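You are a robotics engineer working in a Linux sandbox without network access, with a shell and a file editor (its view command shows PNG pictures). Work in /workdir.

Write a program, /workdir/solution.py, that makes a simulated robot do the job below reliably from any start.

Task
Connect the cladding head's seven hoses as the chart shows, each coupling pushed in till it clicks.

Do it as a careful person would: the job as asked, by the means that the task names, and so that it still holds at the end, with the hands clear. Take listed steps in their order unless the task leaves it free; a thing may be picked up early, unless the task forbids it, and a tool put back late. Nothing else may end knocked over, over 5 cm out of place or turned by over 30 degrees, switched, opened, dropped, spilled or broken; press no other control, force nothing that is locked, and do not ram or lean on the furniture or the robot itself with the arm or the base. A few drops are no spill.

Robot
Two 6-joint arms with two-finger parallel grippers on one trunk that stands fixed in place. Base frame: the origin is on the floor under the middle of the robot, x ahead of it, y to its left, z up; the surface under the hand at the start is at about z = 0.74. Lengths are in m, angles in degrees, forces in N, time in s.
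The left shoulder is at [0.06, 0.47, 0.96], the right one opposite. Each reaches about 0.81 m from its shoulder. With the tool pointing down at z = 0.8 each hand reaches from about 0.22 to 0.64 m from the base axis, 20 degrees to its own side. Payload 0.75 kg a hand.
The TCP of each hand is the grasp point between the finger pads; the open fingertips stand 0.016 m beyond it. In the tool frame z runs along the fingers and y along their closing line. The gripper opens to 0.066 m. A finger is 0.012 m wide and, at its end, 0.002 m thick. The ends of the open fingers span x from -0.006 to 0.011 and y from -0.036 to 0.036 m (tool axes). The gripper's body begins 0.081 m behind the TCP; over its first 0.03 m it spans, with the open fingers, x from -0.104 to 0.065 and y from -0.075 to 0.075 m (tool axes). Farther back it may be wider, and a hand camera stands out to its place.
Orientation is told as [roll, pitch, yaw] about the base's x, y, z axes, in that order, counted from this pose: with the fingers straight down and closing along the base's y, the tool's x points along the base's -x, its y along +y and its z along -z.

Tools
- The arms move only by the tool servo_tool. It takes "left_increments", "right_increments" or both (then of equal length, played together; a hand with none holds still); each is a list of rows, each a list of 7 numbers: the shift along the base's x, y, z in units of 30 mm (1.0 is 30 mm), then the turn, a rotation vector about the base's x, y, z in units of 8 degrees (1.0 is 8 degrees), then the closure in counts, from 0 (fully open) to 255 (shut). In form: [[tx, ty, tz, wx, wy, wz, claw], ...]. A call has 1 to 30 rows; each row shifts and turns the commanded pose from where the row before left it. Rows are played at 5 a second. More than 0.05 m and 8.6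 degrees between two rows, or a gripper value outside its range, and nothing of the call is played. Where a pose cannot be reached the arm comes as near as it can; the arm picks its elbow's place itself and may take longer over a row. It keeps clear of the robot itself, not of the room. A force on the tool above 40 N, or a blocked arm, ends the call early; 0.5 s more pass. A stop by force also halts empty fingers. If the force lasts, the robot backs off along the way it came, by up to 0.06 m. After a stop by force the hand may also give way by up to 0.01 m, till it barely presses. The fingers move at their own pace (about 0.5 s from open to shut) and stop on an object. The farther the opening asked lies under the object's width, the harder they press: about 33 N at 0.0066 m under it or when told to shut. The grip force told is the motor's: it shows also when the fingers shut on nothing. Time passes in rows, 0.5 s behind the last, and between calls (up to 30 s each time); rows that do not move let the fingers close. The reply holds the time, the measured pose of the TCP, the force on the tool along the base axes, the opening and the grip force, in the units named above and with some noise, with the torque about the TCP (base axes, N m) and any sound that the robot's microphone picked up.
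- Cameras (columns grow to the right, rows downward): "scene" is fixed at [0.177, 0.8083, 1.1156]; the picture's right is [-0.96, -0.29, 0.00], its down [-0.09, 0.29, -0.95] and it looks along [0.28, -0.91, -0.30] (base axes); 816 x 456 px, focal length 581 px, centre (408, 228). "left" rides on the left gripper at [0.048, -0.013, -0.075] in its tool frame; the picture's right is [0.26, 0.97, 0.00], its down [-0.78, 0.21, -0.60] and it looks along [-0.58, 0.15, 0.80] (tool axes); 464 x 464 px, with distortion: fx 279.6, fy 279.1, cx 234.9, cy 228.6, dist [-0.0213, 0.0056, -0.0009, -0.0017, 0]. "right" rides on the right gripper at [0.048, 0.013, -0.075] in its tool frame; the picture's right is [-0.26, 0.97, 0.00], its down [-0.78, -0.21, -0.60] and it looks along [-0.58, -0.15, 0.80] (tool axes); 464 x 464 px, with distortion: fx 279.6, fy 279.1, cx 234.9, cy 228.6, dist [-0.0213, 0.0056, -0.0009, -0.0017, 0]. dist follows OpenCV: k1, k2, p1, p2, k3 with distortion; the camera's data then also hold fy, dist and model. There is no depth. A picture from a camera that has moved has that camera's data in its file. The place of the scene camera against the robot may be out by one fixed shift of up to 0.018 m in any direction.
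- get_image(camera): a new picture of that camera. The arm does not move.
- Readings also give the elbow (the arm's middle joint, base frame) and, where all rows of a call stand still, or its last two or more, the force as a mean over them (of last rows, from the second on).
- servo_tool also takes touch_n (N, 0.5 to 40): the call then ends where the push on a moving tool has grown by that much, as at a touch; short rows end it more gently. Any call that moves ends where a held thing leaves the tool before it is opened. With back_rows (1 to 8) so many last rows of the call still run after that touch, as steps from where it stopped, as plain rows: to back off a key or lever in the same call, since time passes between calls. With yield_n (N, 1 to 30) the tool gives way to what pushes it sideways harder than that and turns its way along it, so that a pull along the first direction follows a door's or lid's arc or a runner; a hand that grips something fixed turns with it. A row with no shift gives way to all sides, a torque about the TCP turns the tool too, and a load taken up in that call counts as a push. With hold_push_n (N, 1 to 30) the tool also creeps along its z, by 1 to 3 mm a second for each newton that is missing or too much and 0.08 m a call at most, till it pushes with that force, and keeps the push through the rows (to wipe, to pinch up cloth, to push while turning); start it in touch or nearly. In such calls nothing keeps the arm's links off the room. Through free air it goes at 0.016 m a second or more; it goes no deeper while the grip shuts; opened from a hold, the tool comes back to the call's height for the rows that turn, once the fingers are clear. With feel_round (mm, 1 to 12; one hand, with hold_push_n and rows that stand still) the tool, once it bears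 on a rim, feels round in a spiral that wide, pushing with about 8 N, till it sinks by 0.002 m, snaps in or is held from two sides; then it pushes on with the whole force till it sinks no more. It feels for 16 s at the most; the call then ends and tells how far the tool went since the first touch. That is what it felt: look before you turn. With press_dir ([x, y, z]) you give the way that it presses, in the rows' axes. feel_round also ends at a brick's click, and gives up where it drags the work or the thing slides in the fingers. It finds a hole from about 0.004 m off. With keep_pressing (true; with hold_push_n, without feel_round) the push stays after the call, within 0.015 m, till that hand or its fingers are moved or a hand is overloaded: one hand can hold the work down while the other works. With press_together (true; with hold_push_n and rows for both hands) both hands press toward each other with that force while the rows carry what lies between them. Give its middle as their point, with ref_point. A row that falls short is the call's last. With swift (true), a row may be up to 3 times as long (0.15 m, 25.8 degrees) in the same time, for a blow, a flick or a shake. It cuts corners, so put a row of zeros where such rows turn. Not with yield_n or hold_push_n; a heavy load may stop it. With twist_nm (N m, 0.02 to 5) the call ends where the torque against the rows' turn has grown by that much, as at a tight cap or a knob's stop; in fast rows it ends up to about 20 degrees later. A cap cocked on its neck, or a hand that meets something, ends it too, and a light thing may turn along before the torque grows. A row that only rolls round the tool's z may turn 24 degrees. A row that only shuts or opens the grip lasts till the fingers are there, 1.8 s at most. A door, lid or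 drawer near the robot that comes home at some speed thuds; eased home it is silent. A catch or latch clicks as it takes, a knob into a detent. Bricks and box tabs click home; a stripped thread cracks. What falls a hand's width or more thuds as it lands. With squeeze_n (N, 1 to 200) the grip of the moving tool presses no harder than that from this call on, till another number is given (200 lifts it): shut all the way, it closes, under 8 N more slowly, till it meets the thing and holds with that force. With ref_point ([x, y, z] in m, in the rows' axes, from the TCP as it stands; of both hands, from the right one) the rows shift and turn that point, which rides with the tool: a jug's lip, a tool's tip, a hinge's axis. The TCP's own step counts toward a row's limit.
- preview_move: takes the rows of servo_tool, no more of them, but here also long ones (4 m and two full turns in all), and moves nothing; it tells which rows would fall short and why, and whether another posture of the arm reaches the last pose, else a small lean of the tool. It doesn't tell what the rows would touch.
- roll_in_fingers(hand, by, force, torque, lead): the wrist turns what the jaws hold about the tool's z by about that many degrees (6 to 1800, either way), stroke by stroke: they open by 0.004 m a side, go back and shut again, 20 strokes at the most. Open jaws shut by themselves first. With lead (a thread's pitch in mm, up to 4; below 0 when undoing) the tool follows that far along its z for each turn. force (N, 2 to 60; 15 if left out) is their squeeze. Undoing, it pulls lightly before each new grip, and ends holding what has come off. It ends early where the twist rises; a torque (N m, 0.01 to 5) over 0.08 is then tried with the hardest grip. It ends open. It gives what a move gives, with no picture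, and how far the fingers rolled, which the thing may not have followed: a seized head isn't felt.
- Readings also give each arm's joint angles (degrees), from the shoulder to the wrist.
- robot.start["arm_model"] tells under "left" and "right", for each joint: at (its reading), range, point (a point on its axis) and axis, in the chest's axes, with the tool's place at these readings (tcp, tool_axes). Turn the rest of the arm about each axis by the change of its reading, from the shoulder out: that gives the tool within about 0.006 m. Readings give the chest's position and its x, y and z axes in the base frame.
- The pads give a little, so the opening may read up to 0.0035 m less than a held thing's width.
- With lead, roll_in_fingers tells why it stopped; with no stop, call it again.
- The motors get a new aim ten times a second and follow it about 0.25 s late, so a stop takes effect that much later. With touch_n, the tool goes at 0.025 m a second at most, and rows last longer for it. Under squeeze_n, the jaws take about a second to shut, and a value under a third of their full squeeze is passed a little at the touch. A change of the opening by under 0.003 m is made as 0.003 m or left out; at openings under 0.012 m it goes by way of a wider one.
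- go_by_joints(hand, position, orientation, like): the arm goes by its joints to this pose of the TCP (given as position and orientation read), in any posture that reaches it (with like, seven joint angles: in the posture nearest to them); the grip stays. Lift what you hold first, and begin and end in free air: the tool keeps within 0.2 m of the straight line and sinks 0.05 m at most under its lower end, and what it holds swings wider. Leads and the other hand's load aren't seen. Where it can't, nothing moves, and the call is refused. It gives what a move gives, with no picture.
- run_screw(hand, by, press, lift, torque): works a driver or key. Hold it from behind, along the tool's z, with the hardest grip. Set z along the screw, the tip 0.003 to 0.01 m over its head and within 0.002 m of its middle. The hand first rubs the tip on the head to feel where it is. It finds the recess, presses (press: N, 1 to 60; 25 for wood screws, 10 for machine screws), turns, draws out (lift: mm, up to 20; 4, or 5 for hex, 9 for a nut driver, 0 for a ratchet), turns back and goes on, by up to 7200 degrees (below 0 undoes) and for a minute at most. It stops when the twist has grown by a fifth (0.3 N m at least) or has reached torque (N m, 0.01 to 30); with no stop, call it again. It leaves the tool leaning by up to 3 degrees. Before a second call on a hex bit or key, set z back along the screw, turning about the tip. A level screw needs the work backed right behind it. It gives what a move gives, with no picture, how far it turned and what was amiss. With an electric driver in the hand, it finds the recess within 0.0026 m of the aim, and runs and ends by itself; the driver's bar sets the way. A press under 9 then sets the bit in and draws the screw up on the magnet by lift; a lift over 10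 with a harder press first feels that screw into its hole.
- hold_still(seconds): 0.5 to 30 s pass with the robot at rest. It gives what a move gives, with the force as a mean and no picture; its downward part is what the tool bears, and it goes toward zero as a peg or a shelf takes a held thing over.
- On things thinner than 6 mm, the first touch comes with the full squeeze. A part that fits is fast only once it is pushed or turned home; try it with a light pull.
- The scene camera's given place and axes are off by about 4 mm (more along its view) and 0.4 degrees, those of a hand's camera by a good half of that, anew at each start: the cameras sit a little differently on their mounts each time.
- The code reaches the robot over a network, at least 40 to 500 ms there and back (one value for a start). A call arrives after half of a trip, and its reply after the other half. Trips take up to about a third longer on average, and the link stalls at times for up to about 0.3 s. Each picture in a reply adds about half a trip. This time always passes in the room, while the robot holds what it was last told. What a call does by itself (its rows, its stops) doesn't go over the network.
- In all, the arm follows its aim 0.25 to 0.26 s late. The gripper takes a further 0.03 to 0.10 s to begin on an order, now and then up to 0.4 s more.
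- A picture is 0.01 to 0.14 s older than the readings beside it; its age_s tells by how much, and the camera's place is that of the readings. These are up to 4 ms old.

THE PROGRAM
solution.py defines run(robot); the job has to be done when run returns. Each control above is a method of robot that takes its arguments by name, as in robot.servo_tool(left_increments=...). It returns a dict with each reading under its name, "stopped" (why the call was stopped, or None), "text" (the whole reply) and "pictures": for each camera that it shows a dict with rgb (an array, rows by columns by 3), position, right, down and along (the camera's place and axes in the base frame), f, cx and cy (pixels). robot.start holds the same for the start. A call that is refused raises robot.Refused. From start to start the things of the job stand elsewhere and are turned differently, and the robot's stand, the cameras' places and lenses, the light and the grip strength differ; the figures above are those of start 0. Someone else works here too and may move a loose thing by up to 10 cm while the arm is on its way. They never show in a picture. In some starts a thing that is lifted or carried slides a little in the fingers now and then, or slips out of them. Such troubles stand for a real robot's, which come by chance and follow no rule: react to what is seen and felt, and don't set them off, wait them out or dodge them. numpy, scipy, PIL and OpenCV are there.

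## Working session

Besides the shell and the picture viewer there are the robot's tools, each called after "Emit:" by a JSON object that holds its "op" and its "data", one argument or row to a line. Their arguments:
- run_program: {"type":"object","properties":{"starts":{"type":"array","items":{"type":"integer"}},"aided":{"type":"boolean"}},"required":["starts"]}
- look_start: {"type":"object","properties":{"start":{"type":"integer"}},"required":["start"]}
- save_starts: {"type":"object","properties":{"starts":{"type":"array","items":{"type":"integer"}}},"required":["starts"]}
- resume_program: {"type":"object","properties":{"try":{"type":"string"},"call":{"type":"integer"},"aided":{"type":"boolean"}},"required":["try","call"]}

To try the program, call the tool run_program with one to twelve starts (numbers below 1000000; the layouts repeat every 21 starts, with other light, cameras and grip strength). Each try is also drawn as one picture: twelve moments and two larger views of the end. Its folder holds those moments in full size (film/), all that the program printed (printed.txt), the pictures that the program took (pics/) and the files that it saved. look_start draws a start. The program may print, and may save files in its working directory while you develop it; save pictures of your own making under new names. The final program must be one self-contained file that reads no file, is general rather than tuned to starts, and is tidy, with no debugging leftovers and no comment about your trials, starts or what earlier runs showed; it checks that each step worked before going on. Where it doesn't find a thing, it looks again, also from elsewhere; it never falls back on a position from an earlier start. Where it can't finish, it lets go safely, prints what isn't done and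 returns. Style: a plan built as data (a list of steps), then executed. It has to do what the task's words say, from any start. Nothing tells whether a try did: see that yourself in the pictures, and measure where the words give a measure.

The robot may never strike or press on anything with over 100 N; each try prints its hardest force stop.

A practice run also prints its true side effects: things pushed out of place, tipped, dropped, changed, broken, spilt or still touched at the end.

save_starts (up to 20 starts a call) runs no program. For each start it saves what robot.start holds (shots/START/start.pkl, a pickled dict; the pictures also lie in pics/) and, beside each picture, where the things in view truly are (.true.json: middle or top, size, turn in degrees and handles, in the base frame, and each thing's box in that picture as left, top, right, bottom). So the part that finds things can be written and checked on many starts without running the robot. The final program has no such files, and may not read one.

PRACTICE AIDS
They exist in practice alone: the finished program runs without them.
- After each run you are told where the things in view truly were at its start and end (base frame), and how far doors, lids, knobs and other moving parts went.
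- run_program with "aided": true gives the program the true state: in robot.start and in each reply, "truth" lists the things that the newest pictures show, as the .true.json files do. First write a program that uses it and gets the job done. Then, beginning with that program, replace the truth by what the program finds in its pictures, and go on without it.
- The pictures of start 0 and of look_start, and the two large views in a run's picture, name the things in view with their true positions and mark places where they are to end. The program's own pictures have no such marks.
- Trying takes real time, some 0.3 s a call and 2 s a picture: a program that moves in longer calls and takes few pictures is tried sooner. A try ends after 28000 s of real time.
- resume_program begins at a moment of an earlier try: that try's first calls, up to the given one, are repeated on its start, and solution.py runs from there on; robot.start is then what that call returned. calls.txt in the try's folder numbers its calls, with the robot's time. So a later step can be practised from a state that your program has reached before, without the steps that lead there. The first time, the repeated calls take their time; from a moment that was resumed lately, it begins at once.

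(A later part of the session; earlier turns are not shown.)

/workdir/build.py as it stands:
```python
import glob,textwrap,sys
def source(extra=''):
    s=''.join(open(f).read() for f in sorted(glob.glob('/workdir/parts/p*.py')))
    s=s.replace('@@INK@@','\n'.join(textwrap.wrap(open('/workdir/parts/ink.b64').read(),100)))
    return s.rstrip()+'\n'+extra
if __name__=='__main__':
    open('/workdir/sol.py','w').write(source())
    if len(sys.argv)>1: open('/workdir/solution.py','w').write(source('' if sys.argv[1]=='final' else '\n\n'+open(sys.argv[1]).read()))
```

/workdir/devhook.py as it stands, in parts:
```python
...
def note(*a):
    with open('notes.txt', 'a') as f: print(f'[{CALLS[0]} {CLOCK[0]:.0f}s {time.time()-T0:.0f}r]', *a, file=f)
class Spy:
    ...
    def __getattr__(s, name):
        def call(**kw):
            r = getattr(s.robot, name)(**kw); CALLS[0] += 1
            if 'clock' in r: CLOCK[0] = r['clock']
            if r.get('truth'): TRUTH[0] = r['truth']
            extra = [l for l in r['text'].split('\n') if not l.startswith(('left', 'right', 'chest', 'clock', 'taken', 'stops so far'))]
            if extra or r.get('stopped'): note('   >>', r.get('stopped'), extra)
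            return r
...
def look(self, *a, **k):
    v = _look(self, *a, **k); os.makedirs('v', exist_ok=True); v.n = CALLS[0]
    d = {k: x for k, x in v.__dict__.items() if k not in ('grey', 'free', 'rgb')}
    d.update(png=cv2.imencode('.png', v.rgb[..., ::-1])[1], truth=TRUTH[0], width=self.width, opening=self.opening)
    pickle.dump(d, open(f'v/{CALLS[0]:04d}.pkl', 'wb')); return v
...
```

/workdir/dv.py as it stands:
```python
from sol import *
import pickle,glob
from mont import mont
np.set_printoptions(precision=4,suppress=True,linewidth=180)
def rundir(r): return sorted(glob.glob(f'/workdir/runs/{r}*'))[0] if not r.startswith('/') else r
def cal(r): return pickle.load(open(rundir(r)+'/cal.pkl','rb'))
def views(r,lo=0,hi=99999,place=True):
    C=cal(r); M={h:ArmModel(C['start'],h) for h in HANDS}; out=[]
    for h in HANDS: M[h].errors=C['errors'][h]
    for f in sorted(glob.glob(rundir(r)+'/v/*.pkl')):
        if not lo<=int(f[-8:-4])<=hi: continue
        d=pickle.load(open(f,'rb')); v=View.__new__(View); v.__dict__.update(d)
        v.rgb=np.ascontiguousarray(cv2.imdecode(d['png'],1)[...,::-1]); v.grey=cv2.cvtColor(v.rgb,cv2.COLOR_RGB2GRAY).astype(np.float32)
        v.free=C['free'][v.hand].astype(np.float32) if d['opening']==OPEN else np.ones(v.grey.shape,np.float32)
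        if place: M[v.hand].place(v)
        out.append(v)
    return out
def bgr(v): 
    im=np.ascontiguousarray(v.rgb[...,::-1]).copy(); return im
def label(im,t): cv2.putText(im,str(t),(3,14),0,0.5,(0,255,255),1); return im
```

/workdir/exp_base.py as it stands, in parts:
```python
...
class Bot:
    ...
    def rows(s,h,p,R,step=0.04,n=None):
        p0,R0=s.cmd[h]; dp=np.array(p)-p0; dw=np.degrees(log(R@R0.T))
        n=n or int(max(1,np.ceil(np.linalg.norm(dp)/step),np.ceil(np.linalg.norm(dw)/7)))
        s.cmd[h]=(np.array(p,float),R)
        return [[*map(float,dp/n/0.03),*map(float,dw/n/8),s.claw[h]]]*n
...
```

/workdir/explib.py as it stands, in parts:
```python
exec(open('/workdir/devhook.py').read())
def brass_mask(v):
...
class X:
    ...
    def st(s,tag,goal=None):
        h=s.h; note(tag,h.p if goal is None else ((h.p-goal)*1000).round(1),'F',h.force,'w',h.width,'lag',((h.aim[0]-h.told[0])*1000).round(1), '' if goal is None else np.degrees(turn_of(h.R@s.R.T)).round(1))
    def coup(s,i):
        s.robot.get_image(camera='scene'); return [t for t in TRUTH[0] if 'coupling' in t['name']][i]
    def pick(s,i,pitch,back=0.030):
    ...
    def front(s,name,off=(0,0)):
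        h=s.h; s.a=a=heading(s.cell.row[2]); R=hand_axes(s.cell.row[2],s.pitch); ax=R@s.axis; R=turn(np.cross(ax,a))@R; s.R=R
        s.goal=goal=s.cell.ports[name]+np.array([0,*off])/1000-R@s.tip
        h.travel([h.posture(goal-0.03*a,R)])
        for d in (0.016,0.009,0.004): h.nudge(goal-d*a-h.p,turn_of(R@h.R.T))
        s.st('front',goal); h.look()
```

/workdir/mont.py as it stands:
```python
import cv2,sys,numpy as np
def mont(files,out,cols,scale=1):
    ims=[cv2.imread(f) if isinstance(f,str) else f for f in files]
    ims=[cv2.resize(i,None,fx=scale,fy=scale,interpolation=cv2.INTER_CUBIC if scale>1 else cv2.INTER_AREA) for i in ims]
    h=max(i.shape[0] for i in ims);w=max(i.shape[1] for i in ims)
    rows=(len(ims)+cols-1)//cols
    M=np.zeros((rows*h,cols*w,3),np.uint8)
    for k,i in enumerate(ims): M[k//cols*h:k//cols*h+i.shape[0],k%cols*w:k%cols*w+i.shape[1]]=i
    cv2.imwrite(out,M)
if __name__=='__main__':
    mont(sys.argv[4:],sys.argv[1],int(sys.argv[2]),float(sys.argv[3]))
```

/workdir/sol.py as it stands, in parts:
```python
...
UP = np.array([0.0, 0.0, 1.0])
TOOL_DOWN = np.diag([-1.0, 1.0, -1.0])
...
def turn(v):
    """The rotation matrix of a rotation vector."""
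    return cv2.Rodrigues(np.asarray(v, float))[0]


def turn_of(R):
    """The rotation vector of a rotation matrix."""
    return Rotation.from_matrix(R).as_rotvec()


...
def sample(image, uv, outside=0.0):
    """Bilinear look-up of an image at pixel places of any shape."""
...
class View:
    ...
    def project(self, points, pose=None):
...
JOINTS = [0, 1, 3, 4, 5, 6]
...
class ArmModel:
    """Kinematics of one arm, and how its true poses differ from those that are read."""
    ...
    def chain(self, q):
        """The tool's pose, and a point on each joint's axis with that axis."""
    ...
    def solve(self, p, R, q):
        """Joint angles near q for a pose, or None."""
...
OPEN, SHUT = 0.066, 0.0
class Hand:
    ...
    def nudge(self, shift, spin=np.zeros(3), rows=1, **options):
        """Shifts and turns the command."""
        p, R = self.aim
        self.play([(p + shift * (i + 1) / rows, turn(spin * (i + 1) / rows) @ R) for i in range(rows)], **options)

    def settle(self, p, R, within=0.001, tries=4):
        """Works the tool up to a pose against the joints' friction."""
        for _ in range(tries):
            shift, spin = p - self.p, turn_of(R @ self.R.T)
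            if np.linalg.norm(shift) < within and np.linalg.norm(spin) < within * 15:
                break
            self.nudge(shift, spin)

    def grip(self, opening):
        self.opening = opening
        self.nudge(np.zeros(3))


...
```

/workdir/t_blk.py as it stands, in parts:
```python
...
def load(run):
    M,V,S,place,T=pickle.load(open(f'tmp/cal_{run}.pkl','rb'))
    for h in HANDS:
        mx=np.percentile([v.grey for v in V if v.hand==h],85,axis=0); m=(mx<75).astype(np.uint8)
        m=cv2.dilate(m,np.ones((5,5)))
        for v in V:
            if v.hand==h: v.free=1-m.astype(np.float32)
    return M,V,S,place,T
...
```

View /workdir/tmp/a.png

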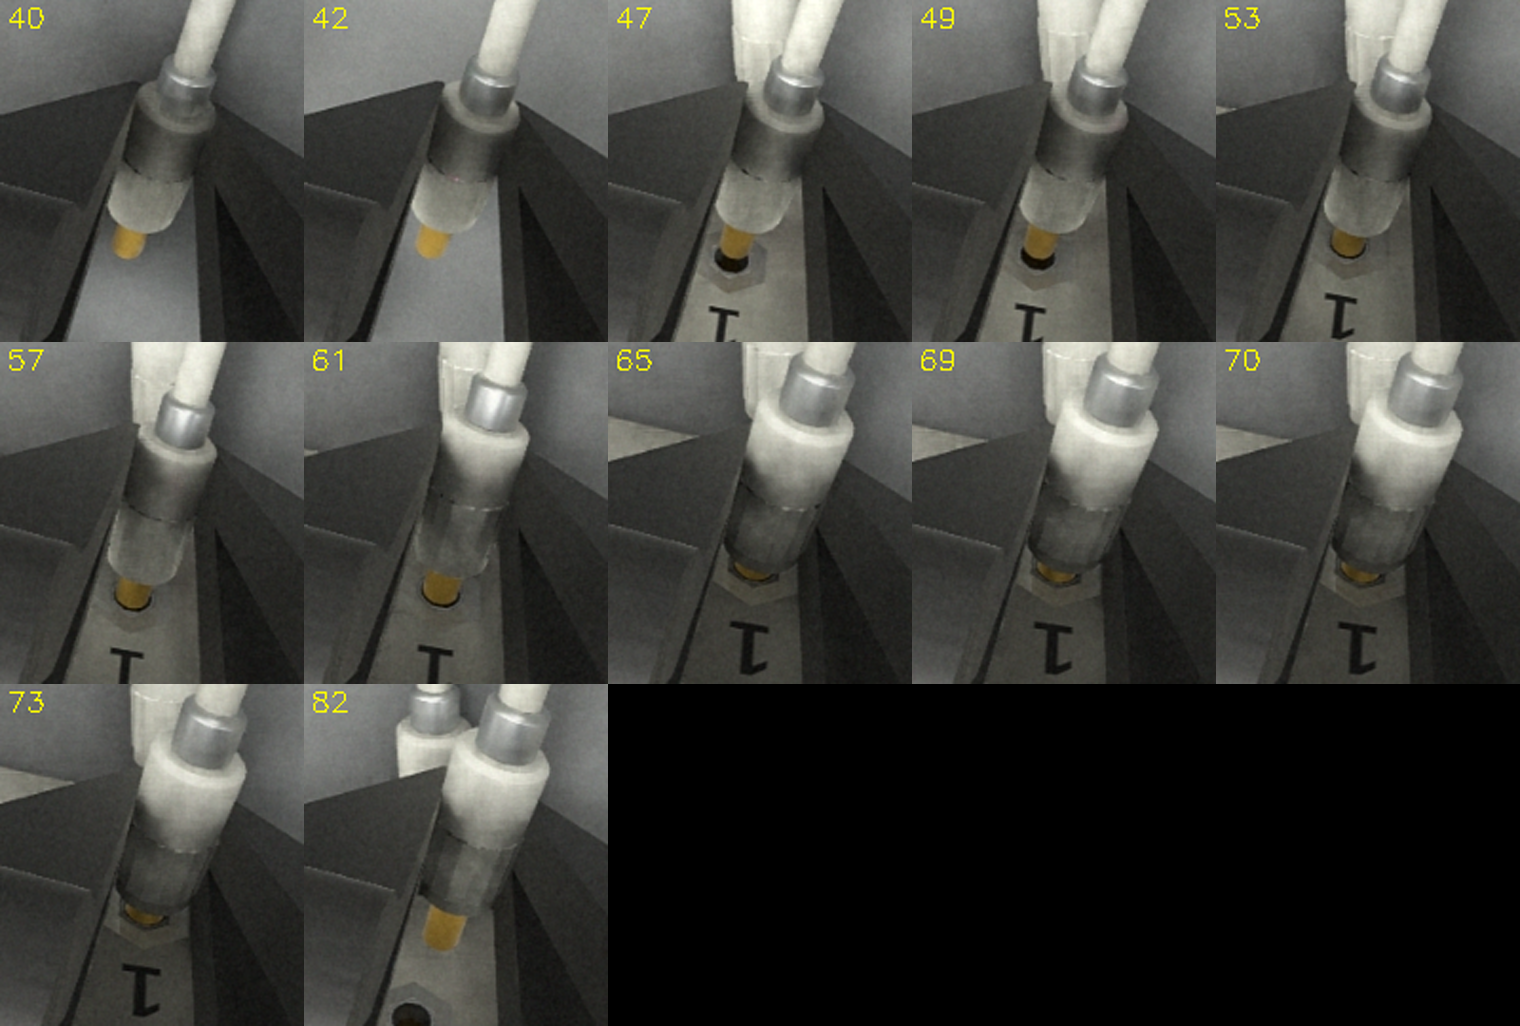

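```bash
cd /workdir; python3 - <<'E'
s=open('devhook.py').read()
s=s.replace("            if 'clock' in r: CLOCK[0] = r['clock']\n","            if 'clock' in r: CLOCK[0] = r['clock']\n            with open('log.pkl', 'ab') as f: pickle.dump((CALLS[0], name, kw, {k: x for k, x in r.items() if k not in ('pictures', 'truth')}), f)\n")
open('devhook.py','w').write(s)
E
cat >> dv.py <<'E'
def log(r):
    out=[]
    with open(rundir(r)+'/log.pkl','rb') as f:
        while True:
            try: out.append(pickle.load(f))
            except EOFError: return out
E
cat > exp3.py <<'E'
exec(open('/workdir/explib.py').read())
def run(robot):
    x=X(robot); h=x.h
    x.pick(0,12); x.front('1')
    def push(n,limit,step=0.002):
        for k in range(n):
            e=x.goal-h.p; e-=x.a*(e@x.a); hard=-h.force@x.a>6
            h.nudge(x.a*step+e+UP*step*0.4*hard,turn_of(x.R@h.R.T)+np.array([0,-1.5*step*hard,0])); x.st('push',x.goal)
            if k%4==3: h.look()
            if h.clicked or h.stopped or -h.force@x.a>limit: break
    push(22,21)
    h.look(); note(x.coup(0))
    if not h.clicked:
        h.nudge(h.told[0]-h.aim[0],turn_of(h.told[1]@h.aim[1].T)); x.st('relax',x.goal); h.grip(0.024); x.st('open',x.goal); h.look(); note(x.coup(0))
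        x.goal=x.goal-x.a*0.021
        h.settle(x.goal+x.a*0.002,x.R); h.grip(SHUT); x.st('regrip',x.goal); h.look()
        push(30,36); h.look(); note(x.coup(0))
    h.nudge(h.told[0]-h.aim[0],turn_of(h.told[1]@h.aim[1].T)); x.st('relax',x.goal); h.look()
    for k in range(14):
        e=x.goal-h.p; e-=x.a*(e@x.a)
        h.nudge(-x.a*0.003+e,turn_of(x.R@h.R.T)); x.st('pull',x.goal)
        if (h.p-x.goal)@x.a<-0.002: break
    h.look(); note(x.coup(0))
E
python3 build.py exp3.py
```

```text
(no output)
```

Emit:
{"op": "run_program", "data": {
  "starts": [0],
  "aided": true
}}

```text
start 0: the program ran to its end; ended at 130 s after 132 calls; force stops 0; side effects: hs white hose is still touched; picture: runs/008_start0/film.png
truly, at the start (base frame, m): white hose middle [0.355, 0.31, 0.744]; white hose coupling middle [0.48, 0.326, 0.747], turned -95.0 degrees; white hose coupling middle [0.475, 0.272, 0.747], turned -95.0 degrees; white hose middle [0.382, 0.116, 0.748]; white hose coupling middle [0.43, 0.228, 0.747], turned -33.0 degrees; white hose coupling middle [0.443, 0.222, 0.747], turned -21.0 degrees; white hose middle [0.331, 0.006, 0.744]; white hose coupling middle [0.45, -0.034, 0.747], turned -121.0 degrees; white hose coupling middle [0.423, -0.081, 0.747], turned -121.0 degrees; white hose middle [0.352, -0.303, 0.744]; white hose coupling middle [0.462, -0.249, 0.747], turned -70.0 degrees; white hose coupling middle [0.48, -0.299, 0.747], turned -70.0 degrees; blue hose middle [0.29, -0.142, 0.744]; blue hose coupling middle [0.415, -0.136, 0.747], turned -100.0 degrees; blue hose coupling middle [0.406, -0.189, 0.747], turned -100.0 degrees; red hose middle [0.274, -0.379, 0.744]
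truly, at the end (base frame, m): white hose middle [0.391, 0.249, 0.75]; white hose coupling middle [0.506, 0.255, 0.77], turned -91.0 degrees; white hose coupling middle [0.514, 0.27, 0.747], turned -76.0 degrees; white hose middle [0.383, 0.116, 0.748]; white hose coupling middle [0.43, 0.228, 0.747], turned -34.0 degrees; white hose coupling middle [0.444, 0.222, 0.747], turned -20.0 degrees; white hose middle [0.331, 0.006, 0.744]; white hose coupling middle [0.45, -0.034, 0.747], turned -121.0 degrees; white hose coupling middle [0.423, -0.081, 0.747], turned -121.0 degrees; white hose middle [0.352, -0.303, 0.744]; white hose coupling middle [0.462, -0.249, 0.747], turned -70.0 degrees; white hose coupling middle [0.48, -0.299, 0.747], turned -70.0 degrees; blue hose middle [0.29, -0.142, 0.744]; blue hose coupling middle [0.415, -0.136, 0.747], turned -100.0 degrees; blue hose coupling middle [0.406, -0.189, 0.747], turned -100.0 degrees; red hose middle [0.274, -0.379, 0.744]
```

```bash
cd /workdir; tail -n +4 runs/008_start0/notes.txt | cut -c1-170; python3 -c "
from dv import *
V=views('008',43,200)
mont([label(bgr(v)[120:300,150:310].copy(),v.n) for v in V[1:]],'tmp/a.png',6,1.6)
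"
```

```text
[34 52s 46r] tip seen [0.5064 0.3213 0.7475] [ 0.0015 -0.0028  0.0005]
[38 56s 48r] down [-3.3  0.5 -0.4] F [-3.1  0.1  3.6] w 0.03 lag [ 4.8 -1.  -1.4] [ 0.4  0.7 -0. ]
[39 58s 49r] shut [-3.5 -0.8 -0.5] F [-1.6  0.3  2.8] w 0.0126 lag [ 5.   0.2 -1.3] [0.6 0.5 0.1]
[40 58s 49r] in hand [-0.034   0.001   0.0179] [-0.9801 -0.      0.1987]
[46 63s 57r] front [-4.   0.6 -0.6] F [-2.5  1.1  0.6] w 0.0126 lag [ 1.8 -0.4 -1. ] [-0.2  0.1 -0. ]
[48 65s 59r] push [-1.9 -0.2  0.2] F [-2.7  1.5  0.3] w 0.0126 lag [ 1.7 -0.2 -1.1] [-0.1  0.1 -0.1]
[49 66s 60r] push [0.3 1.2 0.4] F [-2.6  1.8  1.2] w 0.0126 lag [ 1.5 -1.4 -1.6] [0.4 0.1 0.4]
[50 67s 61r] push [ 1.2 -0.6 -0.3] F [-5.8  3.4  1.7] w 0.0126 lag [ 2.6 -0.8 -1.3] [ 0.1  0.3 -0.1]
[51 68s 62r] push [ 1.3 -0.8 -0.6] F [-7.   3.9  2.9] w 0.0126 lag [ 4.5 -0.1 -0.7] [ 0.1  0.3 -0. ]
[53 69s 65r] push [ 3.1 -0.4 -1. ] F [-3.8  2.2 -1.2] w 0.0126 lag [4.7 0.3 1.2] [-0.1  0.1 -0.3]
[54 70s 66r] push [ 4.  -0.4 -1.2] F [-7.4  1.  -0.6] w 0.0126 lag [5.8 0.6 2.4] [-0.1  0.1  0. ]
[55 71s 67r] push [ 4.3 -0.5 -1.1] F [-7.   1.  -2.2] w 0.0126 lag [7.5 1.  4.3] [0.1 0.1 0.3]
[56 72s 68r] push [ 4.5 -0.5 -1.1] F [-7.   2.  -2.6] w 0.0126 lag [9.3 1.5 6.3] [0.1 0.1 0.1]
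[58 73s 70r] push [ 5.1 -0.6  0.3] F [-8.8  1.8 -2.5] w 0.0126 lag [10.7  2.1  6.7] [ 0.3  0.2 -0.2]
[59 74s 71r] push [ 5.3 -0.6  0.3] F [-8.7  1.6 -2. ] w 0.0126 lag [12.6  2.6  7.1] [ 0.3  0.2 -0.2]
[60 75s 72r] push [ 8.4 -0.4  0.7] F [-8.3  1.9 -1.4] w 0.0126 lag [11.4  3.   7.3] [-0.1 -0.5 -0.1]
[61 76s 74r] push [ 8.9 -0.8  1.3] F [-12.    3.5  -0.4] w 0.0126 lag [13.   3.7  6.8] [-0.   0.   0.1]
[63 77s 75r] push [ 9.3 -0.8  1.3] F [-13.6   3.2  -0.3] w 0.0126 lag [14.6  4.5  6.3] [-0.1  0.   0.2]
[64 78s 77r] push [ 9.7 -0.8  0.9] F [-16.7   3.3   1.7] w 0.0126 lag [16.2  5.2  6.2] [-0.1 -0.1  0. ]
[65 79s 78r] push [10.5 -0.9 -0.5] F [-20.5   5.4   4.9] w 0.0126 lag [17.4  6.   7.5] [-0.   0.  -0.1]
[66 80s 79r] push [10.6 -1.  -0.5] F [-20.1   3.9   1.2] w 0.0126 lag [19.3  6.9  8.8] [0.1 0.1 0.1]
[68 81s 81r] push [10.8 -1.  -0.6] F [-22.    5.    3.7] w 0.0126 lag [21.1  7.8 10.2] [0.2 0.2 0.1]
[70 81s 82r] {'name': 'white hose coupling', 'centre': [0.528, 0.27, 0.777], 'size': [0.014, 0.014, 0.042], 'yaw': -89.0, 'tilt': 92, 'foot_top_z': [0.769, 0.786]}
[71 82s 83r] relax [10.7 -0.5 -0.6] F [-2.   0.9  7.8] w 0.0126 lag [ 0.1 -0.5  0. ] [0.2 0.2 0.1]
[72 84s 84r] open [10.9 -0.1 -0.7] F [-0.1  0.  -0.7] w 0.0244 lag [-0.1 -0.9  0.1] [0.4 0.2 0.1]
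[74 84s 85r] {'name': 'white hose coupling', 'centre': [0.528, 0.27, 0.777], 'size': [0.014, 0.014, 0.042], 'yaw': -90.0, 'tilt': 92, 'foot_top_z': [0.769, 0.786]}
[78 88s 89r] regrip [ 2.1 -0.3  0.7] F [ 2.8 -1.4 -1.2] w 0.0045 lag [ 1.3 -1.5  8.1] [-0.4 -0.4  0. ]
[80 90s 91r] push [2.1 0.3 2.2] F [-1.7  0.3  0.1] w 0.0045 lag [ 3.3 -1.8  5.9] [-0.1 -0.  -0.2]
[81 90s 93r] push [ 2.6 -0.4  3.2] F [-6.7  0.9  0.3] w 0.0045 lag [ 4.8 -1.4  2.7] [-0.2  0.1 -0.1]
[82 91s 94r] push [ 3.2 -1.   2.3] F [-6.6  2.2  1.4] w 0.0045 lag [ 6.2 -0.5  1.2] [-0.2  0.1 -0.2]
[83 92s 96r] push [ 3.3 -1.8  0.8] F [-7.8  2.   0.8] w 0.0045 lag [8.  1.2 1.2] [ 0.2 -0.1  0.1]
[85 94s 98r] push [ 3.8 -2.1  0.3] F [-10.    3.    2.8] w 0.0045 lag [9.5 3.2 1.7] [ 0.2 -0.1 -0.1]
[86 95s 100r] push [ 4.1 -2.   0.2] F [-10.3   3.1   1.6] w 0.0045 lag [11.2  5.2  2.4] [ 0.3 -0.1 -0.4]
[87 96s 102r] push [ 4.4 -2.1 -0. ] F [-13.5   2.6   1.8] w 0.0045 lag [12.9  7.2  3.2] [ 0.2  0.  -0.4]
[88 96s 103r] push [ 4.5 -2.  -0.1] F [-12.4   2.3   2.9] w 0.0045 lag [14.9  9.2  4.1] [-0.   0.1 -0.2]
[90 98s 106r] push [ 4.7 -2.  -0.1] F [-14.    1.2   2.1] w 0.0045 lag [16.7 11.2  5. ] [-0.2  0.2 -0.2]
[91 98s 107r] push [ 5.2 -1.5 -0. ] F [-15.1   0.9   1.1] w 0.0045 lag [18.2 12.6  5.8] [-0.   0.1  0. ]
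[92 99s 109r] push [ 5.4 -1.8 -0. ] F [-16.6   0.7   1.6] w 0.0045 lag [20.1 14.4  6.7] [-0.   0.1 -0.2]
[93 100s 110r] push [ 6.2 -1.7  0.3] F [-16.7   0.5   1.4] w 0.0045 lag [21.3 16.1  7.2] [-0.  -0.1  0.1]
[95 102s 113r] push [ 6.3 -1.7  0.2] F [-18.7   0.4   1.4] w 0.0045 lag [23.2 17.8  7.8] [-0.  -0.1  0. ]
[96 102s 114r] push [ 6.4 -1.6 -0.2] F [-20.2   1.1   2. ] w 0.0045 lag [25.1 19.3  8.8] [ 0.1 -0.1 -0.5]
[97 103s 116r] push [ 6.7 -1.2 -0.2] F [-21.    1.6   1.3] w 0.0045 lag [26.8 20.5  9.8] [ 0.2  0.1 -0.8]
[98 104s 117r] push [ 7.2 -1.5 -0.5] F [-23.3   2.3   2.7] w 0.0045 lag [28.3 22.  11.1] [ 0.1  0.2 -0.3]
[100 106s 120r]    >> None ['heard: snap']
[100 106s 120r] push [ 9.1 -0.7 -0.1] F [-17.9   0.8   1. ] w 0.0045 lag [28.4 22.6 12. ] [-0.  -0.1  0.4]
[101 106s 121r] push [10.8  0.   0.4] F [-23.4  -0.3   0. ] w 0.0045 lag [28.7 22.5 12.5] [-0.1 -0.3  0.5]
[102 107s 123r] push [11.4 -0.5  1.6] F [-23.    0.4   1.5] w 0.0045 lag [30.1 23.  11.7] [ 0.2  0.2 -0.2]
[103 108s 124r] push [12.1 -1.2  0.9] F [-26.7   1.    2.5] w 0.0045 lag [31.4 24.1 11.6] [ 0.  -0.1 -0.4]
[105 110s 127r] push [12.2 -1.4  0.4] F [-27.5   1.    3.2] w 0.0045 lag [33.3 25.5 12. ] [-0.1 -0.  -0.5]
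[106 110s 128r] push [12.8 -1.7 -0.2] F [-29.9   2.1   3.9] w 0.0045 lag [34.7 27.1 12.9] [-0.1  0.1  0.1]
[107 111s 130r] push [13.  -1.7 -0.1] F [-31.7   0.4   3.3] w 0.0045 lag [36.5 28.7 13.8] [ 0.1  0.2 -0.1]
[108 112s 131r] push [13.4 -2.  -0.2] F [-32.7   1.9   3.5] w 0.0045 lag [38.2 30.6 14.8] [ 0.1  0.3 -0.1]
[110 113s 134r] push [14.1 -2.3  0. ] F [-32.1   1.4   3.5] w 0.0045 lag [39.5 32.8 15.6] [-0.1  0.2  0.1]
[111 114s 136r] push [14.5 -2.6  0. ] F [-35.    1.8   3.6] w 0.0045 lag [41.1 35.3 16.4] [-0.1  0.1 -0.1]
[112 115s 137r] push [14.6 -2.7 -0.1] F [-35.1   0.4   3.7] w 0.0045 lag [43.  38.  17.3] [-0.1 -0.  -0.4]
[113 116s 139r] push [14.8 -2.6 -0.2] F [-36.4   1.3   2.9] w 0.0045 lag [44.8 40.5 18.2] [-0.1 -0.  -0.5]
[116 116s 142r] {'name': 'white hose coupling', 'centre': [0.533, 0.27, 0.778], 'size': [0.014, 0.014, 0.042], 'yaw': -90.0, 'tilt': 91, 'foot_top_z': [0.77, 0.786]}
[117 118s 144r] relax [ 9.7 -2.5 -2.2] F [-11.    3.4   6.8] w 0.0045 lag [ 5.1 -0.1  1.9] [ 0.4  0.8 -0.1]
[119 120s 147r] pull [ 8.4 -1.7 -1.9] F [-3.1  0.9  5.3] w 0.0045 lag [3.4 1.5 3.9] [-0.   0.2 -0.3]
[120 120s 148r] pull [ 7.1 -0.4 -0.6] F [ 0.9 -2.5  2. ] w 0.0045 lag [1.7 1.9 4.6] [-0.4 -0.5 -0.2]
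[121 121s 150r] pull [6.2 0.1 0. ] F [ 3.7 -2.5 -0.9] w 0.0045 lag [-0.4  1.7  4.5] [-0.2 -0.5 -0. ]
[122 122s 151r] pull [5.6 1.1 0.5] F [ 6.  -2.3 -1.3] w 0.0045 lag [-2.8  0.6  4. ] [ 0.  -0.5  0. ]
[123 123s 153r] pull [5.2 1.6 1.1] F [ 8.  -2.2 -0.8] w 0.0045 lag [-5.4 -1.   2.9] [-0.1 -0.3 -0.1]
[124 124s 155r] pull [4.6 2.3 1.7] F [ 9.9 -2.9 -1.1] w 0.0045 lag [-7.8 -3.3  1.1] [ 0.1 -0.2  0.6]
[125 125s 156r] pull [4.1 2.  1.7] F [10.9 -2.2 -0.8] w 0.0045 lag [-10.3  -5.3  -0.6] [-0.1 -0.1 -0. ]
[126 126s 157r] pull [4.3 2.3 1.5] F [12.1 -2.7 -1.1] w 0.0045 lag [-13.5  -7.6  -2. ] [-0.2 -0.2  0.5]
[127 127s 159r] pull [3.8 2.5 1.5] F [15.6 -2.8 -0.1] w 0.0045 lag [-16.  -10.2  -3.6] [-0.2 -0.5  0.4]
[128 128s 160r] pull [3.2 2.  1.5] F [15.  -1.3 -1.1] w 0.0045 lag [-18.4 -12.1  -5.1] [-0.2 -0.5  0.3]
[129 129s 162r] pull [0.8 1.3 1.4] F [12.9  0.2 -0.3] w 0.0045 lag [-19.1 -13.5  -6.5] [0.4 0.  0.2]
[130 130s 163r]    >> None ['heard: pop']
[130 130s 163r] pull [-18.4 -13.5  -4.9] F [ 1.3 -1.1 -0.2] w 0.0045 lag [-3.1  0.1 -1.9] [ 0.3  1.8 -1.8]
[132 130s 165r] {'name': 'white hose coupling', 'centre': [0.506, 0.255, 0.77], 'size': [0.014, 0.014, 0.042], 'yaw': -91.0, 'tilt': 90, 'foot_top_z': [0.763, 0.778]}
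```

View /workdir/tmp/a.png

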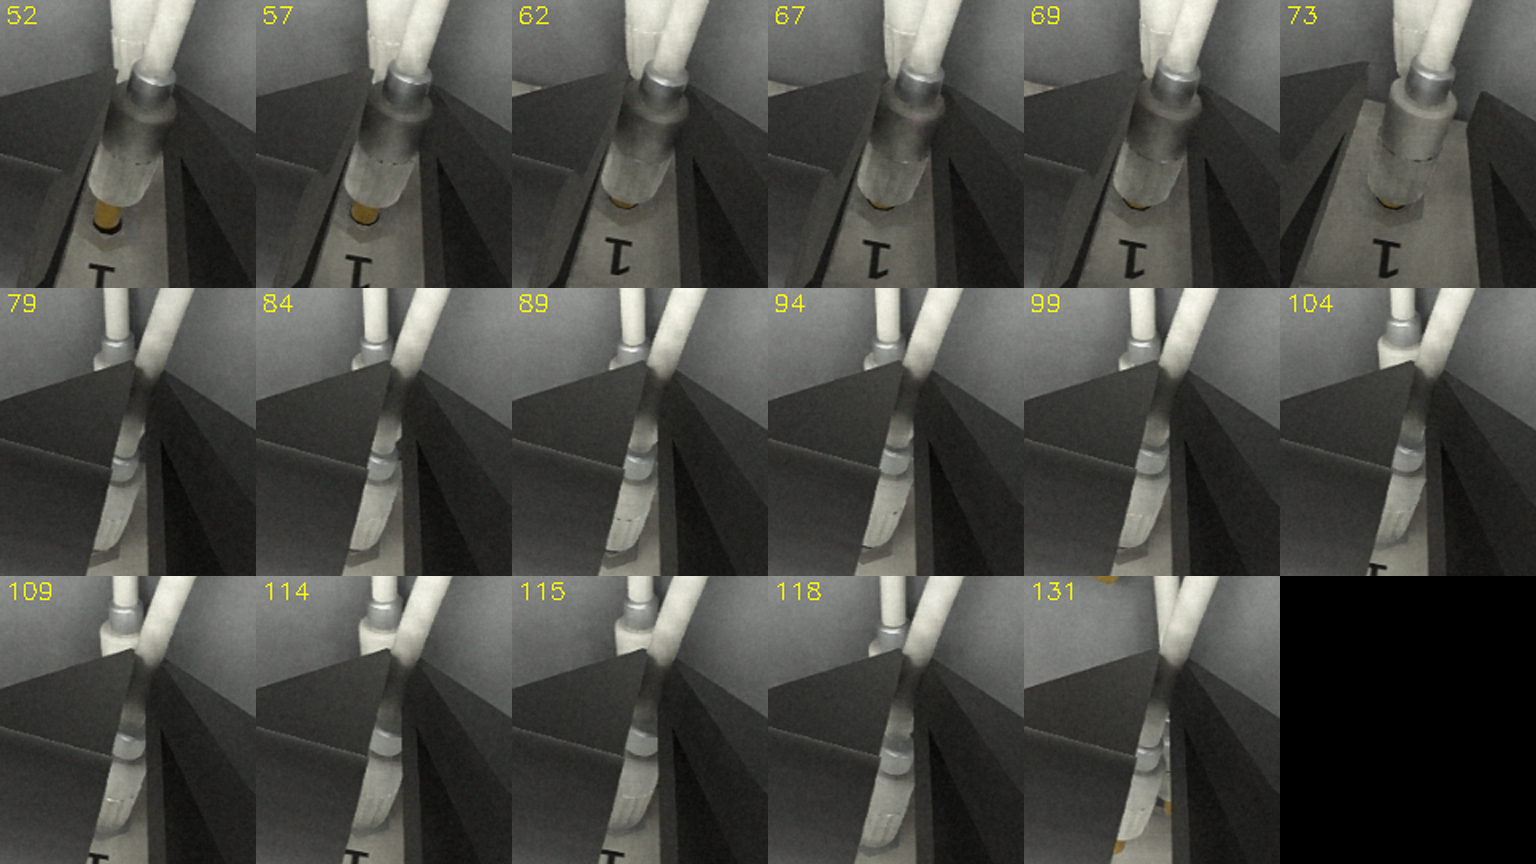

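```bash
cd /workdir; cat > t_k.py <<'E'
from dv import *
import sys
r='008'; L=log(r); C=cal(r); m=ArmModel(C['start'],'left')
print(L[99][3].keys()); print(L[99][3]['text'])
def pose(rep): return np.array(rep['left_position']),Rotation.from_euler('xyz',rep['left_orientation'],degrees=True).as_matrix()@TOOL_DOWN
p,R=pose(C['start']); rows=[]
for n,name,kw,rep in L:
    if name!='servo_tool' or 'left_increments' not in kw: continue
    for row in kw['left_increments']: p=p+0.03*np.array(row[:3]); R=turn(np.radians(8*np.array(row[3:6])))@R
    q=np.radians(rep['left_joint angles'])[JOINTS]; pm,Rm=pose(rep); q=m.solve(pm,Rm,q); qc=m.solve(p,R,q)
    at,_,pts,ax=m.chain(q); J=np.vstack([np.cross(ax,at-pts).T,ax.T]); W=np.r_[rep['left_force'],rep['left_wrist_torque']]
    rows.append(np.r_[n,qc-q,-J.T@W,(p-pm)*1000,np.degrees(turn_of(R@Rm.T))])
A=np.array(rows); np.save('tmp/k.npy',A)
print(A[:,[0,13,14,15,16,17,18]][:22].round(1))
B=A[A[:,0]>43]
for j in range(6):
    c=np.polyfit(B[:,7+j],B[:,1+j],1); res=B[:,1+j]-np.polyval(c,B[:,7+j]); print(j,'K',round(1/c[0],1),'off deg',np.degrees(c[1]).round(2),'res deg',np.degrees(res.std()).round(2),'tau range',B[:,7+j].min().round(2),B[:,7+j].max().round(2))
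B=A[A[:,0]<=46]; print('free torques'); print(B[:,7:13].round(2)); print(np.degrees(B[:,1:7]).round(2))
E
python3 t_k.py
```

```text
dict_keys(['stopped', 'text', 'clock', 'left_position', 'left_orientation', 'left_force', 'left_wrist_torque', 'left_gripper_width', 'left_gripper_force', 'left_joint angles', 'left_elbow', 'right_position', 'right_orientation', 'right_force', 'right_wrist_torque', 'right_gripper_width', 'right_gripper_force', 'right_joint angles', 'right_elbow', "left joints allow a turn about the tool's z of", 'chest position', 'chest axes', 'heard'])
clock: 105.5
left_position: [0.4924, 0.2745, 0.7861]
left_orientation: [0.4, -9.5, 4.0]
left_force: [-17.9, 0.8, 1.0]
left_wrist_torque: [0.08, 0.25, 0.03]
left_gripper_width: 0.0045
left_gripper_force: 33.3
left_joint angles: [26.5, 33.9, 0.0, 96.1, -7.6, 42.3, 35.7]
left_elbow: [0.2539, 0.3731, 1.1761]
right_position: [0.2709, -0.3581, 1.0047]
right_orientation: [-0.9, -1.0, -0.5]
right_force: [0.0, 0.2, -0.3]
right_wrist_torque: [0.02, -0.06, 0.0]
right_gripper_width: 0.0661
right_gripper_force: 0.2
right_joint angles: [29.0, -22.1, 0.0, 122.8, -1.3, 78.9, 29.7]
right_elbow: [0.01, -0.4981, 1.2601]
left joints allow a turn about the tool's z of: [210.0, -140.0]
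chest position: [-0.0004, -0.0, 0.96]
chest axes: [[1.0, 0.0, 0.0004], [0.0, 1.0, 0.0], [-0.0004, 0.0, 1.0]]
heard: snap
[[ 2.  -0.1  0.8  1.2  0.1 -1.1  0.1]
 [ 4.   1.3  0.5 -7.2  0.7  0.2  0.3]
 [ 6.   5.3 -2.2 -0.9  1.  -0.8  0.7]
 [ 8.   1.  -1.9  5.3 -0.9  0.1  0.9]
 [10.   2.7 -0.5 -2.2 -0.3  0.5 -0. ]
 [12.   1.7 -1.8 14.2 -1.3 -0.3 -0.3]
 [14.   2.4  0.7  1.7  0.1 -0.7  0.1]
 [16.  -1.1  2.  -3.8  0.5  0.6  0.2]
 [33.   1.6  0.9 -5.9  0.9  0.1  0.4]
 [35.   1.1 -1.7 -6.1  0.9 -0.   0.3]
 [36.   1.3 -1.  -5.9  1.   0.3  0.3]
 [37.   2.7 -0.8 -4.2  0.9  0.3  0.1]
 [38.   6.  -1.2 -3.9  0.6 -0.4  0.3]
 [39.   6.2 -0.  -3.8  0.4 -0.2  0.2]
 [41.   7.7 -1.2  9.3  0.4 -1.2  0.7]
 [43.   6.7 -1.4 -1.3  0.4 -0.   0.5]
 [44.   6.2 -1.7 -1.1  0.2  0.1  0.2]
 [45.   6.  -0.7 -1.2  0.4  0.1  0.3]
 [46.   6.  -1.2 -0.6  0.6  0.1  0.3]
 [48.   5.9 -1.  -0.8  0.8  0.   0.5]
 [49.   5.7 -2.2 -1.2  0.3 -0.1  0.1]
 [50.   6.8 -1.6 -0.9  0.2 -0.4  0.2]]
0 K 67.4 off deg 0.09 res deg 0.31 tau range -6.66 2.54
1 K -8211.7 off deg 0.5 res deg 0.41 tau range -4.72 3.42
2 K 275.3 off deg -1.4 res deg 0.23 tau range -12.42 5.99
3 K 68.5 off deg -0.6 res deg 0.23 tau range -2.55 1.02
4 K 144.4 off deg 0.88 res deg 0.3 tau range -6.52 2.93
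5 K 17.9 off deg 0.6 res deg 0.33 tau range -0.12 0.06
free torques
[[ 0.07  0.12  0.88  0.04  0.45 -0.02]
 [-0.29  0.49  0.37 -0.12 -0.06  0.02]
 [ 0.34  0.08 -0.43 -0.02 -0.26 -0.02]
 [ 0.39 -0.22 -0.34  0.09 -0.09 -0.02]
 [-0.55  0.58  0.46 -0.03  0.15 -0.01]
 [ 0.22 -0.76  0.2   0.11  0.5   0.02]
 [ 0.05 -0.45  0.26  0.03  0.29 -0.  ]
 [-0.03  0.21  0.67 -0.02  0.42 -0.01]
 [-0.53  0.8   0.71 -0.18  0.15 -0.03]
 [-0.07 -0.   -0.01 -0.03 -0.04 -0.01]
 [ 0.43  0.64  0.42  0.1   0.03 -0.01]
 [-0.01  0.03 -0.28  0.06 -0.13  0.05]
 [-0.41  0.88 -0.53 -0.1  -0.52  0.02]
 [-0.09  0.81 -0.14 -0.06 -0.29 -0.01]
 [ 0.41 -0.68 -0.4   0.14  0.02  0.02]
 [ 0.21 -0.32 -0.97 -0.   -0.44 -0.01]
 [ 0.03 -0.42 -1.05 -0.03 -0.48  0.01]
 [ 0.2  -0.01 -0.87  0.04 -0.49  0.02]
 [ 0.01 -0.13 -0.84 -0.04 -0.47 -0.01]]
[[ 0.26 -0.69  0.58 -0.66 -0.77  0.51]
 [ 0.28  1.13 -0.05 -0.51 -1.07  0.53]
 [ 0.29  1.28 -1.65 -1.39  1.2   1.46]
 [-0.26 -0.04 -1.19  0.61  0.64  0.3 ]
 [-0.43  0.46 -0.57  0.87 -0.26 -0.82]
 [-0.28 -0.94 -0.87  0.74  0.89 -0.6 ]
 [-0.02 -0.21 -0.   -0.81 -0.21  0.55]
 [-0.15  0.28  0.5  -0.19 -0.    0.09]
 [ 0.21  1.1  -0.49 -1.41 -0.15  1.61]
 [ 0.61  1.2  -0.66 -1.82 -0.12  2.31]
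 [ 0.51  1.28 -0.97 -1.77  0.47  2.14]
 [ 0.36  1.18 -1.26 -1.47  0.8   1.59]
 [ 0.25  1.28 -1.45 -1.53  0.14  1.73]
 [-0.06  1.26 -1.49 -0.9   0.26  0.78]
 [ 0.19 -0.49 -1.34 -1.27  0.92  1.66]
 [-0.04  1.19 -1.96 -0.48  1.02  0.63]
 [-0.1   1.15 -1.98 -0.04  1.05  0.03]
 [-0.09  1.14 -1.93 -0.38  1.15  0.39]
 [ 0.06  1.14 -2.07 -0.67  1.33  0.7 ]]
```

```bash
cd /workdir; python3 -c "
import numpy as np
np.set_printoptions(precision=2,suppress=True,linewidth=200)
A=np.load('tmp/k.npy'); B=A[A[:,0]>43]
print(np.c_[B[:,0],np.degrees(B[:,1:7]),B[:,7:13]][::2])
"
```

```text
[[ 44.    -0.1    1.15  -1.98  -0.04   1.05   0.03   0.03  -0.42  -1.05  -0.03  -0.48   0.01]
 [ 46.     0.06   1.14  -2.07  -0.67   1.33   0.7    0.01  -0.13  -0.84  -0.04  -0.47  -0.01]
 [ 49.     0.09   1.11  -1.85  -0.39   0.85   0.29   0.27   0.11  -0.81   0.01  -0.52   0.01]
 [ 51.    -0.21   1.06  -1.9   -0.45   0.35   0.28   0.39   0.13  -2.19   0.06  -1.41  -0.02]
 [ 54.    -0.14   0.74  -1.94  -1.15   0.48   1.05  -0.96  -1.5   -2.84  -0.45  -1.34  -0.05]
 [ 56.    -0.48   0.45  -2.23  -0.9    0.42   0.24  -0.45  -2.6   -3.5   -0.32  -1.53  -0.02]
 [ 59.    -0.81   0.38  -2.2   -0.78  -0.36   0.37  -0.95  -2.7   -4.02  -0.5   -1.94  -0.02]
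 [ 61.    -0.9    0.49  -2.32  -0.89  -0.23   0.29  -0.75  -2.52  -4.96  -0.43  -2.6    0.  ]
 [ 64.    -1.08   0.84  -2.8   -1.28  -0.32   0.11  -1.64  -2.17  -5.94  -0.81  -3.3   -0.12]
 [ 66.    -1.35   0.66  -2.98  -1.48  -0.48  -0.02  -2.06  -3.01  -7.32  -1.02  -3.95  -0.1 ]
 [ 71.     0.15   0.68  -1.38  -0.7    0.79   0.9    0.1    3.42   1.2    0.04  -0.3   -0.07]
 [ 75.     0.08  -0.41  -0.97  -0.31   0.42   0.47  -0.06  -0.39   0.87  -0.01   0.6   -0.01]
 [ 77.     0.09  -0.51  -1.09  -0.33   0.93   0.25  -0.02  -0.26   0.67   0.03   0.46   0.01]
 [ 80.     0.11   0.15  -1.73  -0.66   1.04   0.7   -0.26  -0.15  -0.54  -0.05  -0.22   0.05]
 [ 82.     0.03   0.99  -2.13  -1.54   0.57   1.58  -0.34  -0.52  -2.33  -0.22  -1.3   -0.02]
 [ 85.    -0.7    0.97  -2.2   -1.04   0.24   0.45  -0.69  -0.49  -3.33  -0.33  -1.94   0.  ]
 [ 87.    -1.41   0.83  -2.26  -0.68  -0.02   0.34  -1.51  -1.47  -4.73  -0.67  -2.51  -0.03]
 [ 90.    -1.83   0.72  -2.39  -1.42  -0.18   0.83  -2.28  -1.28  -4.57  -0.83  -2.42   0.03]
 [ 92.    -2.26   0.59  -2.44  -1.77  -0.48   0.82  -2.97  -1.95  -5.58  -1.13  -2.87   0.  ]
 [ 95.    -2.78   0.63  -2.76  -1.69  -0.4    0.09  -3.48  -2.43  -6.39  -1.36  -3.28  -0.03]
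 [ 97.    -3.23   0.6   -3.14  -1.69  -0.35   0.95  -3.49  -2.88  -7.38  -1.28  -3.74   0.06]
 [100.    -3.51   0.29  -3.    -1.76  -0.61   0.59  -3.12  -2.63  -6.38  -1.19  -3.32  -0.01]
 [102.    -3.62   0.45  -3.17  -1.68  -0.92   0.19  -4.35  -3.12  -7.92  -1.59  -4.12   0.04]
 [105.    -3.94   0.71  -3.69  -1.95  -0.74   0.91  -4.96  -3.08  -9.17  -1.83  -4.91   0.01]
 [107.    -4.35   0.53  -3.68  -2.23  -1.17   0.65  -6.04  -3.57 -10.39  -2.25  -5.47  -0.02]
 [110.    -4.83   0.21  -3.34  -2.62  -1.95   0.44  -5.64  -3.78 -10.81  -2.19  -5.82  -0.06]
 [112.    -5.43   0.15  -3.51  -2.95  -2.04   0.53  -6.66  -4.15 -11.7   -2.55  -6.28  -0.09]
 [117.    -0.22   0.62  -1.62  -0.62   0.1    0.17  -0.63   1.28  -2.63  -0.35  -2.02  -0.08]
 [120.    -0.17  -0.05  -1.04  -0.86   0.73   0.76  -0.87   1.24   1.23  -0.23   0.43  -0.03]
 [122.     0.12  -0.06  -1.02  -0.34   1.69   0.62   0.14   0.67   2.35   0.17   1.39   0.02]
 [124.     0.73   0.06  -0.6   -0.05   1.59   0.52   0.61   1.38   3.85   0.4    2.09   0.04]
 [126.     1.61   0.18  -0.07  -0.36   1.43   1.16   1.15   1.6    4.49   0.54   2.33   0.02]
 [128.     2.35   0.69  -0.4   -0.07   2.32   0.97   2.29   2.14   5.47   0.92   2.86   0.03]
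 [130.     0.24   0.66  -0.92  -0.65   0.92   1.05  -0.18   0.29   0.7    0.02   0.41   0.01]]
```

```bash
cd /workdir; python3 -c "
from dv import *
V={v.n:v for v in views('008')}
out=[]
for n,half in ((34,0.033),(73,0.0122)):
    v=V[n]; p,R=v.tool
    for side in (-1,1):
        x,z=np.meshgrid(np.arange(0.025,-0.025,-0.000125),np.arange(-0.05,0.025,0.000125))
        P=p+x[...,None]*R[:,0]+z[...,None]*R[:,2]+side*half*R[:,1]
        im=sample(bgr(v),v.project(P)).astype(np.float32); im=(np.clip(im/160,0,1)**0.6*255).astype(np.uint8)
        for m in range(-20,25,10): cv2.line(im,(200-m*8,0),(200-m*8,600),(0,0,255) if m==0 else (0,160,0),1)
        for m in range(-40,25,10): cv2.line(im,(0,400+m*8),(400,400+m*8),(0,0,255) if m==0 else (0,160,0),1)
        out.append(label(im,f'{n} y={side*half}'))
mont(out,'tmp/a.png',4)
C=cal('008'); m=ArmModel(C['start'],'left'); print(m.points,m.axes,m.p0,np.degrees(m.limits),m.R0.T@(m.points[4]-m.p0))
"
```

```text
[[0.0599 0.47   0.912 ]
 [0.0599 0.47   0.96  ]
 [0.136  0.3758 1.2409]
 [0.2616 0.2204 1.2489]
 [0.3244 0.1426 1.2529]
 [0.3233 0.144  1.1482]] [[ 0.      0.     -1.    ]
 [ 0.7779  0.6284  0.    ]
 [ 0.7779  0.6284  0.    ]
 [-0.6279  0.7772 -0.0402]
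 [ 0.7779  0.6284  0.0001]
 [ 0.0105 -0.0132  0.9999]] [0.3224 0.1453 1.0532] [[-175.  175.]
 [-104.   70.]
 [   2.  178.]
 [-175.  175.]
 [-105.  126.]
 [-175.  175.]] [-0.0001 -0.0001 -0.1997]
```

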